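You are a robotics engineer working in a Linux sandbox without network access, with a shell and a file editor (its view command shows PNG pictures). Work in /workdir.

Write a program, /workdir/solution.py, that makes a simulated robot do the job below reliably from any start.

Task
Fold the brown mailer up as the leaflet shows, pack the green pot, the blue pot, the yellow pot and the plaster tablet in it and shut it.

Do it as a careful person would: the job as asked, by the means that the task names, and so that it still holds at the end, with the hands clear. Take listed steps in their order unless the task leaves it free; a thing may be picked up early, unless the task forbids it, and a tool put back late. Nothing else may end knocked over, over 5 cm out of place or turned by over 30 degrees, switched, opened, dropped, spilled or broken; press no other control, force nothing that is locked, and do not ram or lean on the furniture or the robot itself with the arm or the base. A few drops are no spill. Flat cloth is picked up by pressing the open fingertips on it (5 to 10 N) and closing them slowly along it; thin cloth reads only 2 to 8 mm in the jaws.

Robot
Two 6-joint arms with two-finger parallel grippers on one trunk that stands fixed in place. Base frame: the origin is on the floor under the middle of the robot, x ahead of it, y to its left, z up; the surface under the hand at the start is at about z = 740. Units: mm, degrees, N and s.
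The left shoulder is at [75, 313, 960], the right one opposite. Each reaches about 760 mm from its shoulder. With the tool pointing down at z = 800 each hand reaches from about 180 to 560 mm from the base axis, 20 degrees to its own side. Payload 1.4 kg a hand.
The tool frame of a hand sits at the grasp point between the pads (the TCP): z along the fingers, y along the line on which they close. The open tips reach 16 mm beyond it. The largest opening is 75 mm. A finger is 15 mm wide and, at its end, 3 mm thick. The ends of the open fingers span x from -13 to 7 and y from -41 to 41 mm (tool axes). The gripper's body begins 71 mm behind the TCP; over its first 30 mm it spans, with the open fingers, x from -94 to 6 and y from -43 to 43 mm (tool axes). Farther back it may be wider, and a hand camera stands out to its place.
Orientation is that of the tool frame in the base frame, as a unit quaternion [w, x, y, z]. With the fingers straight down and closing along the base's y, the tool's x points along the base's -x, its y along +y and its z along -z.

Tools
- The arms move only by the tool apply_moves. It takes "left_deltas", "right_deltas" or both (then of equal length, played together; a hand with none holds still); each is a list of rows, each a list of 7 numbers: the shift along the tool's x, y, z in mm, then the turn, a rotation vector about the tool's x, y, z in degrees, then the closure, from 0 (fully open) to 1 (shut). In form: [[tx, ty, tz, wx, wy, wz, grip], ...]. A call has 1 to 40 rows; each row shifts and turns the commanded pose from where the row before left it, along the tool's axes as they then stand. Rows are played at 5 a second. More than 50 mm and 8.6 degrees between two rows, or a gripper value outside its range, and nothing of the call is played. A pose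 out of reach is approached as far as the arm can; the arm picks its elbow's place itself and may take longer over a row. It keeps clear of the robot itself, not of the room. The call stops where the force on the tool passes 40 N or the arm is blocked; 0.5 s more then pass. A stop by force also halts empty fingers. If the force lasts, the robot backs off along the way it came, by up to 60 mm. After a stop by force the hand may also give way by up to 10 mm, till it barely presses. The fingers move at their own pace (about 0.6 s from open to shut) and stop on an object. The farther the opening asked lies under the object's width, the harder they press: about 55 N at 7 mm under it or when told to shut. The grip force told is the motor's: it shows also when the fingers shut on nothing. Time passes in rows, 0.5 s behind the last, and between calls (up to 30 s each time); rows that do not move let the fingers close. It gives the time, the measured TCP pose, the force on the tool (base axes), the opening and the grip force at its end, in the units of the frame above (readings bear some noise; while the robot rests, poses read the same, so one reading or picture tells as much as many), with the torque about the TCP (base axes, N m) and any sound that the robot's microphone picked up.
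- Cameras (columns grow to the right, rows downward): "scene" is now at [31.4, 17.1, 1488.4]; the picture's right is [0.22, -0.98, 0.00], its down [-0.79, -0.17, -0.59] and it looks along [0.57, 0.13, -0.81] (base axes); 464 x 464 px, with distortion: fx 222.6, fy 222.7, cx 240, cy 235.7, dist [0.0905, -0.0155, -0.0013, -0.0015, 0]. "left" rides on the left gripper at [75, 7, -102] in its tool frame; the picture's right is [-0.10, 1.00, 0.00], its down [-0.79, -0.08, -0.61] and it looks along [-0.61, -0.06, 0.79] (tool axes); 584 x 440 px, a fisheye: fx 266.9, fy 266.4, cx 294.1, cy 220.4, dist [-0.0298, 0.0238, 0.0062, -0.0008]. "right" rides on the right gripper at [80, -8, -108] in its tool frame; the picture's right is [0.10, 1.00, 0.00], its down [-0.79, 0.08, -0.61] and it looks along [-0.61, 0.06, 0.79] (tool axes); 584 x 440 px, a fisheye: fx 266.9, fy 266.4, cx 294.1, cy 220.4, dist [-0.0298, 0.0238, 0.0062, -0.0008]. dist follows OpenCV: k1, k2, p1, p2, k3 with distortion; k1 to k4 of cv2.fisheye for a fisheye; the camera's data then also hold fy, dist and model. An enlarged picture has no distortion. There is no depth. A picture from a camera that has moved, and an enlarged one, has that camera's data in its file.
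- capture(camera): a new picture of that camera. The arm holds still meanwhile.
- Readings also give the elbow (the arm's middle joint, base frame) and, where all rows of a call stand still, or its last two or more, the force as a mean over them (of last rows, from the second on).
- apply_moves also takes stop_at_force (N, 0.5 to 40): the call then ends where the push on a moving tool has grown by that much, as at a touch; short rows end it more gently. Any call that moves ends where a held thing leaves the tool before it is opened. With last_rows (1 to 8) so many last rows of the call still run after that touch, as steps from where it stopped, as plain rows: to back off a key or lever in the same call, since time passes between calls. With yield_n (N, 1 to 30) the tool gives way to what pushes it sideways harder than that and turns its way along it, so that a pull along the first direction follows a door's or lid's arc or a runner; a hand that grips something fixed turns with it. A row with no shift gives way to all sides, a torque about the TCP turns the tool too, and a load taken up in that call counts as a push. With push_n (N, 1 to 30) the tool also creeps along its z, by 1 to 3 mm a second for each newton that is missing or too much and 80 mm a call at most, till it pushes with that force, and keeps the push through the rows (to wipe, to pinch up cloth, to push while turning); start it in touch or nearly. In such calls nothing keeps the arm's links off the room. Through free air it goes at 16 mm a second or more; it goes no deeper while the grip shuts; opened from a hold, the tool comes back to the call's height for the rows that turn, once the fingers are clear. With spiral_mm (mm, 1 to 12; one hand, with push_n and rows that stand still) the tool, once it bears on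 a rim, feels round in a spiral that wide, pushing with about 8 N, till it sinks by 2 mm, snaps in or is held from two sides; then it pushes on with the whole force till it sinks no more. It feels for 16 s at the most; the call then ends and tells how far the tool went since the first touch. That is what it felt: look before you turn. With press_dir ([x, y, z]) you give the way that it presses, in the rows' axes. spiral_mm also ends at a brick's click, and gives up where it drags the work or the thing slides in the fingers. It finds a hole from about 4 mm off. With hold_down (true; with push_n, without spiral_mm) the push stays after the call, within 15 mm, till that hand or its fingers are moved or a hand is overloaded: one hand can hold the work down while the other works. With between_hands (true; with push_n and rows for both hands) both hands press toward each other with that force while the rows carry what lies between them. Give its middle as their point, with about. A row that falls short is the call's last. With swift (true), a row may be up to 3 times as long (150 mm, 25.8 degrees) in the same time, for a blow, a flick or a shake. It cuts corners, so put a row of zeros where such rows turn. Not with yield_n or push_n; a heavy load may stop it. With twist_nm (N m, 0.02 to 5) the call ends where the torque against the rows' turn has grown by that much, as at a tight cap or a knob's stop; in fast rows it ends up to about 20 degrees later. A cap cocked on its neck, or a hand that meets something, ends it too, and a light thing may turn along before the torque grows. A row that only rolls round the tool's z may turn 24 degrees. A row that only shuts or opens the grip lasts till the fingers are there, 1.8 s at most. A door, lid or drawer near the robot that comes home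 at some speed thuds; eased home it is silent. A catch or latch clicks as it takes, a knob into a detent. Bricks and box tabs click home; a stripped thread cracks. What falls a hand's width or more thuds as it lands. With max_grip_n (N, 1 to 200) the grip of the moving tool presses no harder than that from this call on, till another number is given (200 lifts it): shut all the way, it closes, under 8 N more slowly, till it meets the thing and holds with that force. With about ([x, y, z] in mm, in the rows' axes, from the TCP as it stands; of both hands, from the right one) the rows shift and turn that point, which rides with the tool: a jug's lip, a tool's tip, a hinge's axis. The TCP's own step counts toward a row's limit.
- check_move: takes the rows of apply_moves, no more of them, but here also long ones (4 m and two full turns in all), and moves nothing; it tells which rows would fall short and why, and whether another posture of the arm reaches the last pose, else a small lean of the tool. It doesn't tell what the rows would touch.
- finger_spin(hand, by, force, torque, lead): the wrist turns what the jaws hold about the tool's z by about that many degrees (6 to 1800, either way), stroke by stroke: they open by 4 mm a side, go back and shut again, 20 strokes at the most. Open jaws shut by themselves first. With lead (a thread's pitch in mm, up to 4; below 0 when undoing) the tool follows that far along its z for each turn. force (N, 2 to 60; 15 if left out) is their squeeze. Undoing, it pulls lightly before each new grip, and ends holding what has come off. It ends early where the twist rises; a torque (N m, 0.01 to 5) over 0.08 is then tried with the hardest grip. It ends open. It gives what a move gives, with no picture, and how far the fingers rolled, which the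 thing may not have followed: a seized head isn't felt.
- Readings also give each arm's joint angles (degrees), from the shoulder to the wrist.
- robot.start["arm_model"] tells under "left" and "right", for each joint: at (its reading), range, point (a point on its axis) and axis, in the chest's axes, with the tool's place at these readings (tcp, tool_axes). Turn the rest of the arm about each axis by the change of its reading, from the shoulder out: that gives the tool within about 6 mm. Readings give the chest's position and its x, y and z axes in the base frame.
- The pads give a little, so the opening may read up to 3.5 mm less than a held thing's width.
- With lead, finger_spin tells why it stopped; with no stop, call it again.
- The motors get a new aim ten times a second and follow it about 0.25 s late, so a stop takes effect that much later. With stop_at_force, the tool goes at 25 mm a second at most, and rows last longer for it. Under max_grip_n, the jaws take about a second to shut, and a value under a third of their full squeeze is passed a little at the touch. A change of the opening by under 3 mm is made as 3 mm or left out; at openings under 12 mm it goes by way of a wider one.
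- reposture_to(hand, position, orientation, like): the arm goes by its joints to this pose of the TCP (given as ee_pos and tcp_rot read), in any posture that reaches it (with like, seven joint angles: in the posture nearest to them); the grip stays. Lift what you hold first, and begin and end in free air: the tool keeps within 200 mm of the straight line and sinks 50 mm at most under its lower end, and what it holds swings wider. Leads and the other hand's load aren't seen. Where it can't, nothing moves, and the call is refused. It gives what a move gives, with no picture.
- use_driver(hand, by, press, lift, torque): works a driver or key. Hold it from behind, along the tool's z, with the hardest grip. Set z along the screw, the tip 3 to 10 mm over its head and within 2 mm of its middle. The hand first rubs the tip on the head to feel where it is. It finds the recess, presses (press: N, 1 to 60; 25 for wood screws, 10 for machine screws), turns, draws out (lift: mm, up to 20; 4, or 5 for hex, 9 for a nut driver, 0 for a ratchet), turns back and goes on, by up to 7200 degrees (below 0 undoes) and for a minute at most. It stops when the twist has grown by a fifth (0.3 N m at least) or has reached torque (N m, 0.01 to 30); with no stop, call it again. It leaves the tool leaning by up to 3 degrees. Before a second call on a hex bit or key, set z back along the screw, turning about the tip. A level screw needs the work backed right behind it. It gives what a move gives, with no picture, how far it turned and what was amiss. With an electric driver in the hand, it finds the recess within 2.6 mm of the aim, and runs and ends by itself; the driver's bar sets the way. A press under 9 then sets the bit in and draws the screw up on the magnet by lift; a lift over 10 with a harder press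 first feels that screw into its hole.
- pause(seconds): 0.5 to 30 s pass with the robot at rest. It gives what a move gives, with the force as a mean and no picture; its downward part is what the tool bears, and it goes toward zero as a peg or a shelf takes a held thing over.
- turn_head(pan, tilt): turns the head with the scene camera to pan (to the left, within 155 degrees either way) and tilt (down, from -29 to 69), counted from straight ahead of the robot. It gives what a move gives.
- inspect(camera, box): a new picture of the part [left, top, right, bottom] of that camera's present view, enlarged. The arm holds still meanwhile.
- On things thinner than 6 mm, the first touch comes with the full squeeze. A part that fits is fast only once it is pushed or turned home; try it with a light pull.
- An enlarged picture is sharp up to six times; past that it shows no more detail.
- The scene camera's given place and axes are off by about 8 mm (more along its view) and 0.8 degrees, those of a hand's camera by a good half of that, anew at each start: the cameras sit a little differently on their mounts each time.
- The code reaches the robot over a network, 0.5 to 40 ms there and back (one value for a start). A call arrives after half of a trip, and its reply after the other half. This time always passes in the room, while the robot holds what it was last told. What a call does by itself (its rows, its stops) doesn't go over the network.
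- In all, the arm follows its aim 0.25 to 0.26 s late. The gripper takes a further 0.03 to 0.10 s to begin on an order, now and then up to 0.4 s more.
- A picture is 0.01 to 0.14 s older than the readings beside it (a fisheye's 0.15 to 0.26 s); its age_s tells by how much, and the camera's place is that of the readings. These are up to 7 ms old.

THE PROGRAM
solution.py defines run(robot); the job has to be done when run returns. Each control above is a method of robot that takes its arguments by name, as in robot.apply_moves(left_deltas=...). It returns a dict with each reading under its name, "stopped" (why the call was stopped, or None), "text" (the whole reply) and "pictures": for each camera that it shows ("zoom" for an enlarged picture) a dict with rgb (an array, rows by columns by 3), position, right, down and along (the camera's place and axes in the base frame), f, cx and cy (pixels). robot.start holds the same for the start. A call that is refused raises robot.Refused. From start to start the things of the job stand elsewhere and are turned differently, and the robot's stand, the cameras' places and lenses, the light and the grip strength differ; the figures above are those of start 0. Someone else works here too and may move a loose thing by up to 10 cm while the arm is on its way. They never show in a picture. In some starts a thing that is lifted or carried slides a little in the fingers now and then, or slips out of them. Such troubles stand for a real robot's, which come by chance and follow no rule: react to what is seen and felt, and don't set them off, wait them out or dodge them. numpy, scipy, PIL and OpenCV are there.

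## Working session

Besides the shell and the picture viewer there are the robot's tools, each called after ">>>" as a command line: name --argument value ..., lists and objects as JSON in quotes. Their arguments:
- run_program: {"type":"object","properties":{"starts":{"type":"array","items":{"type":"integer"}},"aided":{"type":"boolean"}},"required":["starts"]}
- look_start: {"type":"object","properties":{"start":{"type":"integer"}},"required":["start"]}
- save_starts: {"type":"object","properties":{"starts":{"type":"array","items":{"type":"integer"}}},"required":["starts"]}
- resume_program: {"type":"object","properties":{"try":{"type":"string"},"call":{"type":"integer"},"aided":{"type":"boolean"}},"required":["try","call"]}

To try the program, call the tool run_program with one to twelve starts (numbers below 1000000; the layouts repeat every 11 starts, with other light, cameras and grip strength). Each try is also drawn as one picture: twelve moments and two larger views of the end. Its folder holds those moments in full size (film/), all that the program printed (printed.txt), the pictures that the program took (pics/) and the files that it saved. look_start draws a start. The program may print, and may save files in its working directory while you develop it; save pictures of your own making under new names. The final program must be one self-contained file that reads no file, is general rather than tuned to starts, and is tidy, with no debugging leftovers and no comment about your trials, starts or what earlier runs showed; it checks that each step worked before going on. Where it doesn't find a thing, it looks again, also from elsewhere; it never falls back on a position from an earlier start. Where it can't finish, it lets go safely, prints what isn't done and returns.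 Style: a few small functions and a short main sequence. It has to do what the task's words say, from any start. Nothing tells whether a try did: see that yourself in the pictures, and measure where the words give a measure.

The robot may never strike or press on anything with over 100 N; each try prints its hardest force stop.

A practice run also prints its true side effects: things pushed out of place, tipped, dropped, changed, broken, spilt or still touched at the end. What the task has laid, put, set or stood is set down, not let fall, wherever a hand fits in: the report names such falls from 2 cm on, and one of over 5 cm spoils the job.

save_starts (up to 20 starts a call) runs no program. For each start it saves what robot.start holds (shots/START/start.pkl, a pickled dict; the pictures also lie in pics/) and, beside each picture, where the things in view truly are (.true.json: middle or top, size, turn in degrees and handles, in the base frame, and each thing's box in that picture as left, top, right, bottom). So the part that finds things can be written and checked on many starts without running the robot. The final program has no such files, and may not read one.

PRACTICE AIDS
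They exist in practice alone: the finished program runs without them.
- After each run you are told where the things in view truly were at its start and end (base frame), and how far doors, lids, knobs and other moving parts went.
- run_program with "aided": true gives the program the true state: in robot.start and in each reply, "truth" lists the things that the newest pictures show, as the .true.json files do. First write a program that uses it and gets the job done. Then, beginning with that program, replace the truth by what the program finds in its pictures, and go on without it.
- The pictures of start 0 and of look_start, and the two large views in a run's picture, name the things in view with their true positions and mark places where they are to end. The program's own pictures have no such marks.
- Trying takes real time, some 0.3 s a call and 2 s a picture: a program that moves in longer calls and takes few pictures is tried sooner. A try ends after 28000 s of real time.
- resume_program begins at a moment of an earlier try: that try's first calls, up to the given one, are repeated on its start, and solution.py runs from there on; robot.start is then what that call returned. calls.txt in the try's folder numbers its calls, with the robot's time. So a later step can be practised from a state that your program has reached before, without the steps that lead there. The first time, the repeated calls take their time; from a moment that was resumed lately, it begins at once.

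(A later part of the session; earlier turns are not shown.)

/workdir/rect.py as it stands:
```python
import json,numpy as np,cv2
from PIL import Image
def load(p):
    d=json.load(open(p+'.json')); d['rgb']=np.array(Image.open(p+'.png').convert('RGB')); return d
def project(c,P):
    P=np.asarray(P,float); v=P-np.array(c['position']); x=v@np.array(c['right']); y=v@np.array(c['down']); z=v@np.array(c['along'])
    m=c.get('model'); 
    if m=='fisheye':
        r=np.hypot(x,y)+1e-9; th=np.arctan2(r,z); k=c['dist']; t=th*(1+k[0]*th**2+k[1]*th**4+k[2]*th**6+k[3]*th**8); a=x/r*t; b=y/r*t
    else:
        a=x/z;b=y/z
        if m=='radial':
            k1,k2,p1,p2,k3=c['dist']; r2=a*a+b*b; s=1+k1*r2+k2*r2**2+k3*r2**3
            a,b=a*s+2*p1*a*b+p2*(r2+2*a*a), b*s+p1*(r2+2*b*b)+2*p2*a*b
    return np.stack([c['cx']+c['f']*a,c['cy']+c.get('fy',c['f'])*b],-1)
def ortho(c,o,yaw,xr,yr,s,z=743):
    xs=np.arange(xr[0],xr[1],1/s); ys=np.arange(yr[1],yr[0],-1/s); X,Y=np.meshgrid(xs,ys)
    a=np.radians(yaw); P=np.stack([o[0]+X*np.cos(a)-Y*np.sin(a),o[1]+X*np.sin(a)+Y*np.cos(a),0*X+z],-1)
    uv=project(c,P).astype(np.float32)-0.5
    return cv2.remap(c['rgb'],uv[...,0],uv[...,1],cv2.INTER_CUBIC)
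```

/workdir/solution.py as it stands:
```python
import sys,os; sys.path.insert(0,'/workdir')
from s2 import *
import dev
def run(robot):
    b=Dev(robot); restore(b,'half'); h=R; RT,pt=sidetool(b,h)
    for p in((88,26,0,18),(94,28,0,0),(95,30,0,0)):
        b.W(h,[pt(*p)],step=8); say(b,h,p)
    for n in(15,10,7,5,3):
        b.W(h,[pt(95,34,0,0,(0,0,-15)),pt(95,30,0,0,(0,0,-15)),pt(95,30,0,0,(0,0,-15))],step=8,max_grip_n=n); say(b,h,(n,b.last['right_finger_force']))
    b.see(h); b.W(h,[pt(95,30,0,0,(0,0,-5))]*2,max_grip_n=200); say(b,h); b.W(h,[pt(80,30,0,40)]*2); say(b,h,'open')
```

```bash
cd /workdir; cat > t4.py <<'E'
from dev import *
for n in('pinched','walls','rolled','rollR','pinchB','half'):
    l=pickle.load(open(f'last_{n}.pkl','rb')); print(n,[(l[h+'_grip_width'],l[h+'_finger_force']) for h in(L,R)])
print(pickle.load(open('state_rolled.pkl','rb'))['g'])
E
python3 t4.py; grep -n "max_grip" -r runs/042_start0/solution.py runs/050_start0/solution.py | cut -c1-200; tail -12 runs/050_start0/calls.txt; sed -n 119,124p runs/042_start0/calls.txt
```

```text
pinched [(2.2, 55.2), (0.0, 42.2)]
walls [(2.2, 55.0), (0.0, 42.0)]
rolled [(2.2, 55.0), (8.2, 54.7)]
rollR [(19.7, 0.1), (15.4, 54.8)]
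pinchB [(4.8, 55.4), (14.3, 9.7)]
half [(14.0, 0.0), (26.2, 1.1)]
{'left': 1, 'right': 1.0}
runs/042_start0/solution.py:7:    p,Q=b.want[R][:2]; b.W(R,[(p,Q,1,(0,0,-5))]*2,max_grip_n=8); S('light')
runs/050_start0/solution.py:9:        b.W(h,[pt(95,34,0,0,(0,0,-15)),pt(95,30,0,0,(0,0,-15)),pt(95,30,0,0,(0,0,-15))],step=8,max_grip_n=n); say(b,h,(n,b.last['right_finger_force']))
runs/050_start0/solution.py:10:    b.see(h); b.W(h,[pt(95,30,0,0,(0,0,-5))]*2,max_grip_n=200); say(b,h); b.W(h,[pt(80,30,0,40)]*2); say(b,h,'open')
165 281.0 s pause
166 282.4 s apply_moves
167 283.7 s apply_moves
168 284.6 s apply_moves
169 287.4 s apply_moves
170 289.3 s apply_moves
171 291.3 s apply_moves
172 293.2 s apply_moves
173 295.1 s apply_moves
174 295.2 s capture
175 296.5 s apply_moves
176 297.7 s apply_moves
119 194.0 s pause
120 194.0 s capture
121 195.2 s apply_moves
122 198.7 s apply_moves
123 198.7 s capture
124 201.7 s apply_moves
```

```bash
cd /workdir; ls; cat solution.py
```

```text
__pycache__
all_scene.png
clear.py
dev.py
dry.py
exp_front.py
guard.pkl
kin.py
last_backup.pkl
last_earsL.pkl
last_earsR.pkl
last_earsR2.pkl
last_half.pkl
last_leftup.pkl
last_pinchB.pkl
last_pinched.pkl
last_preR.pkl
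last_rails.pkl
last_rightup.pkl
last_rollL.pkl
last_rollR.pkl
last_rolled.pkl
last_rolled2.pkl
last_rolledL.pkl
last_top.pkl
last_touch.pkl
last_up.pkl
last_walls.pkl
lib.py
log.pkl
m.png
m2.png
model.py
mont.py
old_state_walls.pkl
pics
rect.py
runs
s2.py
shots
showlog.py
solution.py
start0
state_backup.pkl
state_earsL.pkl
state_earsR.pkl
state_earsR2.pkl
state_flat.pkl
state_half.pkl
state_leftup.pkl
state_pinchB.pkl
state_pinched.pkl
state_preR.pkl
state_rails.pkl
state_rightup.pkl
state_rollL.pkl
state_rollR.pkl
state_rolled.pkl
state_rolled2.pkl
state_rolledL.pkl
state_top.pkl
state_touch.pkl
state_up.pkl
state_walls.pkl
steps.py
stiff.pkl
t1.py
t2.py
t3.py
t4.py
import sys,os; sys.path.insert(0,'/workdir')
from s2 import *
import dev
def run(robot):
    b=Dev(robot); restore(b,'half'); h=R; RT,pt=sidetool(b,h)
    for p in((88,26,0,18),(94,28,0,0),(95,30,0,0)):
        b.W(h,[pt(*p)],step=8); say(b,h,p)
    for n in(15,10,7,5,3):
        b.W(h,[pt(95,34,0,0,(0,0,-15)),pt(95,30,0,0,(0,0,-15)),pt(95,30,0,0,(0,0,-15))],step=8,max_grip_n=n); say(b,h,(n,b.last['right_finger_force']))
    b.see(h); b.W(h,[pt(95,30,0,0,(0,0,-5))]*2,max_grip_n=200); say(b,h); b.W(h,[pt(80,30,0,40)]*2); say(b,h,'open')
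```

```bash
cd /workdir; cat lib.py; cat dev.py
```

```text
import numpy as np, time, pickle, os
from scipy.spatial.transform import Rotation as Ro
np.set_printoptions(precision=1,suppress=True,linewidth=200)
def quat(q): return Ro.from_quat([q[1],q[2],q[3],q[0]]).as_matrix()
def rv(v): return Ro.from_rotvec(np.radians(v)).as_matrix()
def logr(R): return np.degrees(Ro.from_matrix(R).as_rotvec())
DOWN=np.diag([-1.,1,-1])
class Halt(Exception): pass
class Bot:
    def __init__(s,robot):
        s.r=robot; s.last=robot.start
        s.p={h:np.array(s.last[h+'_ee_pos'],float) for h in ('left','right')}
        s.R={h:quat(s.last[h+'_tcp_rot']) for h in s.p}
        s.g={h:0. for h in s.p}
        from kin import Kin
        st=pickle.load(open('/workdir/shots/0/start.pkl','rb')); s.k={h:Kin(st,h) for h in s.p}
    def q(s,h): return np.array(s.last[h+'_joint angles'])[[0,1,3,4,5,6]]
    def goj(s,h,p,R,g=None,**kw):
        g=s.g[h] if g is None else g; k=s.k[h]
        q0=k.ik(s.p[h],s.R[h],s.q(h))[0]; q1,e,m=k.ik(np.array(p,float),R,q0)
        assert e<1 and m>0,(q1,e,m)
        n=int(np.abs(q1-q0).max()/5)+1
        way=[(*k.fk(q0+(q1-q0)*i/n)[:2],g) for i in range(1,n)]+[(np.array(p,float),R,g)]
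        return s.path(h,way,astep=8.5,**kw)
    def path(s,h,way,step=40,astep=7,**kw):
        rows,s.p[h],s.R[h]=s.rows(h,way,step,astep); s.g[h]=way[-1][2]
        for i in range(0,len(rows),40):
            s.last=s.r.apply_moves(**{h+'_deltas':[[float(x) for x in r] for r in rows[i:i+40]]},**kw)
            if s.last['stopped'] and 'stop_at_force' not in kw: print(s.last['text'][:1200]); s.r.capture(camera='scene'); s.r.capture(camera=h); raise Halt
        s.show(h)
        return s.last
    def pos(s,h): return np.array(s.last[h+'_ee_pos'])
    def rot(s,h): return quat(s.last[h+'_tcp_rot'])
    def rows(s,h,way,step=40,astep=7):
        p,R=s.p[h],s.R[h]; out=[]
        for q,Q,g in way:
            n=int(max(1,np.ceil(np.linalg.norm(q-p)/step),np.ceil(np.linalg.norm(logr(R.T@Q))/astep)))
            w=logr(R.T@Q)/n; d=(q-p)/n
            for i in range(n):
                out.append([*(R.T@d),*w,g]); R=R@rv(w)
            p=q
        return out,p,R
    def go(s,h,p=None,R=None,g=None,step=40,**kw):
        p=s.p[h] if p is None else np.array(p,float); R=s.R[h] if R is None else R; g=s.g[h] if g is None else g
        rows,s.p[h],s.R[h]=s.rows(h,[(p,R,g)],step); s.g[h]=g
        for i in range(0,len(rows),40):
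            s.last=s.r.apply_moves(**{h+'_deltas':[[float(x) for x in r] for r in rows[i:i+40]]},**kw)
        s.show(h)
        return s.last
    def show(s,h):
        l=s.last
        print(h,'t',l['clock'],'cmd',s.p[h],'err',s.pos(h)-s.p[h],logr(s.rot(h)@s.R[h].T),'F',np.array(l[h+'_ft_force']),'w',l[h+'_grip_width'],'q',l[h+'_joint angles'],l['stopped'] or '')
def unit(v): v=np.array(v,float); return v/np.linalg.norm(v)
def tool(z,x):
    z=unit(z); x=np.array(x,float); x=unit(x-z*(x@z)); return np.array([x,np.cross(z,x),z]).T
from rect import project
def zoom(b,cam,P,half,robot=None):
    c=b.r.capture(camera=cam)['pictures'][cam]
    u=np.clip(project(c,P),half,np.array(c['rgb'].shape[1::-1])-half); r=b.r.inspect(camera=cam,box=[float(u[0]-half),float(u[1]-half*c['rgb'].shape[0]/c['rgb'].shape[1]),float(u[0]+half),float(u[1]+half*c['rgb'].shape[0]/c['rgb'].shape[1])]); return r
def angles(r):
    return {t['name'][13:].replace('left ','L').replace('right ','R').replace(' wall',''):t['now'] for t in r.get('truth',[]) if 'now' in t and t['name'].startswith('brown')}
class Frame:
    def __init__(s,x,y,yaw): s.o=np.array([x,y,740.]); s.R=rv([0,0,yaw])
    def __call__(s,*p): return s.o+s.R@np.array(p,float).ravel()
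    def tool(s,z,x): return s.R@tool(z,x)
    def inv(s,p): return s.R.T@(p-s.o)
def truthframe(r):
    t=[t for t in r['truth'] if t['name']=='brown mailer'][0]; return Frame(*t['centre'][:2],t['yaw'])
from lib import *
import atexit
def sph(lean,az):
    "direction `lean` degrees off straight down, toward azimuth az in the mailer frame (0=+u, 90=+v)"
    l,a=np.radians([lean,az]); return np.array([np.sin(l)*np.cos(a),np.sin(l)*np.sin(a),-np.cos(l)])
KP=np.array([80,80,80,10,10,10.]); FRIC=np.array([.25,.8,.65,.6,.5,.3])
class Dev(Bot):
    def __init__(s,robot):
        super().__init__(robot); s.M=truthframe(robot.start) if any(t['name']=='brown mailer' for t in robot.start.get('truth',[])) else None
        s.log=[]; s.want={}; s.qd={}; s.dirn={h:np.zeros(6) for h in s.p}; s.side={'left':0,'right':0}; s.A={}
        for h in s.p: s.g[h]=float(np.clip(1-s.last[h+'_grip_width']/75,0,1))
    def show(s,h):
        l=s.last; s.log.append((h,s.p[h].copy(),s.R[h].copy(),s.q(h),l[h+'_ft_force'],l[h+'_wrist_torque'])); s.A.update({} if DRY else angles(l))
        for k in l:
            if k[:4] not in('left','righ','ches','head','trut','pict','cloc','text','stop'): print('KEY',k,l[k])
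        if l['stopped']: print('STOP',l['stopped'][:150])
        for k in l:
            if 'out of reach' in k: print('SHORT',k[:5],l[k][:120]); s.p[h]=s.pos(h); s.R[h]=s.rot(h); s.short=True
    def save(s): pickle.dump(s.log,open('log.pkl','wb'))
    def off(s,h,g=None): 
        g=s.g[h] if g is None else g
        return np.array([1,s.side[h]*37.5*(1-g),16])
    def tip(s,h): return s.M.inv(s.pos(h)+s.rot(h)@s.off(h))
    def pose(s,h,p,R,g):
        R=s.M.R@R; return s.M(*p)-R@s.off(h,g),R,g
    def J(s,h,p,R,g=None,**k):
        g=s.g[h] if g is None else g; return s.goj(h,*s.pose(h,p,R,g),**k)
    def T(s,h,p,R=None,g=None,step=15,**k):
        g=s.g[h] if g is None else g; R=s.M.R.T@s.R[h] if R is None else R
        return s.path(h,[s.pose(h,p,R,g)],step=step,**k)
    def P(s,h,way,step=15,**k): return s.path(h,[s.pose(h,p,R,s.g[h] if g is None else g) for p,R,g in way],step=step,**k)
    def aim(s,h,p,R,g,F,q,fr=1):
        k=s.k[h]; P,Q,g=s.pose(h,p,R,g); q1,e,m=k.ik(P,Q,q); assert e<1 and m>0,(h,p,q1,e,m)
        d=q1-q; s.dirn[h]=np.where(np.abs(d)>.15,np.sign(d),s.dirn[h])
        F=s.M.R@np.array(F,float); J=k.jac(q1); J[:3]/=1000
        dq=np.degrees(J.T@np.r_[F,np.cross(Q@s.off(h,g)/1000,F)]/KP)+fr*FRIC*s.dirn[h]
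        return q1,(*k.fk(q1+dq)[:2],g)
    def W(s,h,way,step=15,astep=7,fr=.8,**kw):
        "way: (tip,R,g,F); None keeps the last"
        q=s.qd.get(h); q=s.q(h) if q is None else q; out=[]
        for w in way:
            w=list(w)+[None]*(4-len(w)); o=s.want.get(h)
            p,R,g,F=[a if a is not None else o[i] for i,a in enumerate(w[:3])]+[w[3] if w[3] is not None else (0,0,0)]
            q,c=s.aim(h,p,R,g,F,q,fr); out.append(c); s.want[h]=(np.array(p,float),R,g,F)
        s.qd[h]=q; return s.path(h,out,step=step,astep=astep,**kw)
    def G(s,h,p,R,g=None,**k):
        g=s.g[h] if g is None else g; r=s.J(h,p,R,g,**k); s.want[h]=(np.array(p,float),R,g,(0,0,0)); s.qd[h]=s.k[h].ik(s.p[h],s.R[h],s.q(h))[0]; return r
    def see(s,cam='scene',box=None):
        r=s.r.inspect(camera=cam,box=box) if box else s.r.capture(camera=cam); s.A.update({} if DRY else angles(r)); s.last=r if 'left_ee_pos' in r else dict(s.last,truth=r.get('truth',[])); return r
    def sync(s,r=None):
        try: s.M=truthframe(r or s.last)
        except IndexError: print('no truth frame')
    def box(s):
        t=[t for t in s.last.get('truth',[]) if t['name']=='brown mailer']
        return f" box{np.round(s.M.inv(np.array(t[0]['centre']))).astype(int)} yaw{t[0]['yaw']} tilt{t[0].get('tilt')}" if t else ''
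    def sb(s,h,*names): return f"tip{np.round(s.tip(h)).astype(int)} {[round(s.A.get(n,-99)) for n in names]}"+s.box()
    def st(s,h,*names):
        try: m=truthframe(s.last); d=s.M.inv(m.o); d[2]=logr(s.M.R.T@m.R)[2]
        except IndexError: d=None
        return f"tip{np.round(s.tip(h)).astype(int)} {[round(s.A.get(n,-99)) for n in names]}"+(f" moved{d}" if d is not None and np.abs(d).max()>1.5 else '')
def spin(a): return [np.cos(np.radians(a)),np.sin(np.radians(a)),0]
L,R='left','right'
SG={L:-1,R:1}
BASE=Frame(0,0,0)
def radial(h,P,lean=None,roll=0,lo=0):
    "base-frame tool leaning away from the shoulder; roll 0 = camera toward the shoulder"
    d=np.array(P[:2])-[60,-300*SG[h]]; az=np.degrees(np.arctan2(d[1],d[0]))
    if lean is None: lean=float(np.clip((np.hypot(*d)-455)/4.4,lo,45))
    return tool(sph(lean,az),spin(az+180))@rv([0,0,roll])
def thing(r,name): return [t for t in r['truth'] if t['name']==name][0]
def W2(s,ways,fr=.8,step=25,**kw):
    "both hands together"
    D={h+'_deltas':[] for h in ways}
    for seg in zip(*ways.values()):
        C={}
        for h,(p,Q,g,F) in zip(ways,seg): s.qd[h],C[h]=s.aim(h,p,Q,g,F,s.qd[h],fr); s.want[h]=(np.array(p,float),Q,g,F)
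        n=max(len(s.rows(h,[C[h]],step,7)[0]) for h in ways)
        for h,(p,Q,g) in C.items():
            w=logr(s.R[h].T@Q)/n; d=(p-s.p[h])/n
            for i in range(n): D[h+'_deltas'].append([float(x) for x in(*(s.R[h].T@d),*w,g)]); s.R[h]=s.R[h]@rv(w)
            s.p[h]=p; s.g[h]=g
    for i in range(0,len(D['left_deltas']),40): s.last=s.r.apply_moves(**{k:v[i:i+40] for k,v in D.items()},**kw)
    s.show(L); return s.last
Dev.W2=W2
def setM(s,M):
    for h,(p,Q,g,F) in list(s.want.items()):
        T=M.R.T@s.M.R; s.want[h]=(M.inv(s.M(*p)),T@Q,g,T@np.array(F,float))
    s.M=M
Dev.setM=setM
def e(t): t=np.radians(t); return np.array([0,-np.cos(t),np.sin(t)])
def n_(t): return e(t+90)
def wallpt(u,beta,theta,r): return np.array([u,49,1.5])+98.2*e(beta)+r*e(theta)
def walltool(h,theta,lean): return rv([90-theta,0,0])@rv([0,SG[h]*lean,0])@tool([0,0,-1],[SG[h],0,0])
DRY=False
def dump(b,name):
    if DRY: return
    b.last=b.r.pause(seconds=.5); pickle.dump({k:v for k,v in b.last.items() if k!='pictures'},open(f'/workdir/last_{name}.pkl','wb')); print('DUMP',name,b.last['clock'])
    d={k:v for k,v in b.__dict__.items() if k not in('r','last','log','k')}; pickle.dump(d,open(f'/workdir/state_{name}.pkl','wb'))
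def restore(b,name): b.__dict__.update(pickle.load(open(f'/workdir/state_{name}.pkl','rb')))
def resync(s,h):
    if DRY: return
    q=Ro.from_matrix(s.R[h]).as_quat(); t=s.last['clock']
    s.last=s.r.reposture_to(hand=h,position=[float(x) for x in s.p[h]],orientation=[float(x) for x in(q[3],*q[:3])],like=s.last[h+'_joint angles']); s.show(h)
    print('resync',h,s.pos(h)-s.p[h],logr(s.rot(h)@s.R[h].T),round(s.last['clock']-t,1))
Dev.resync=resync
```

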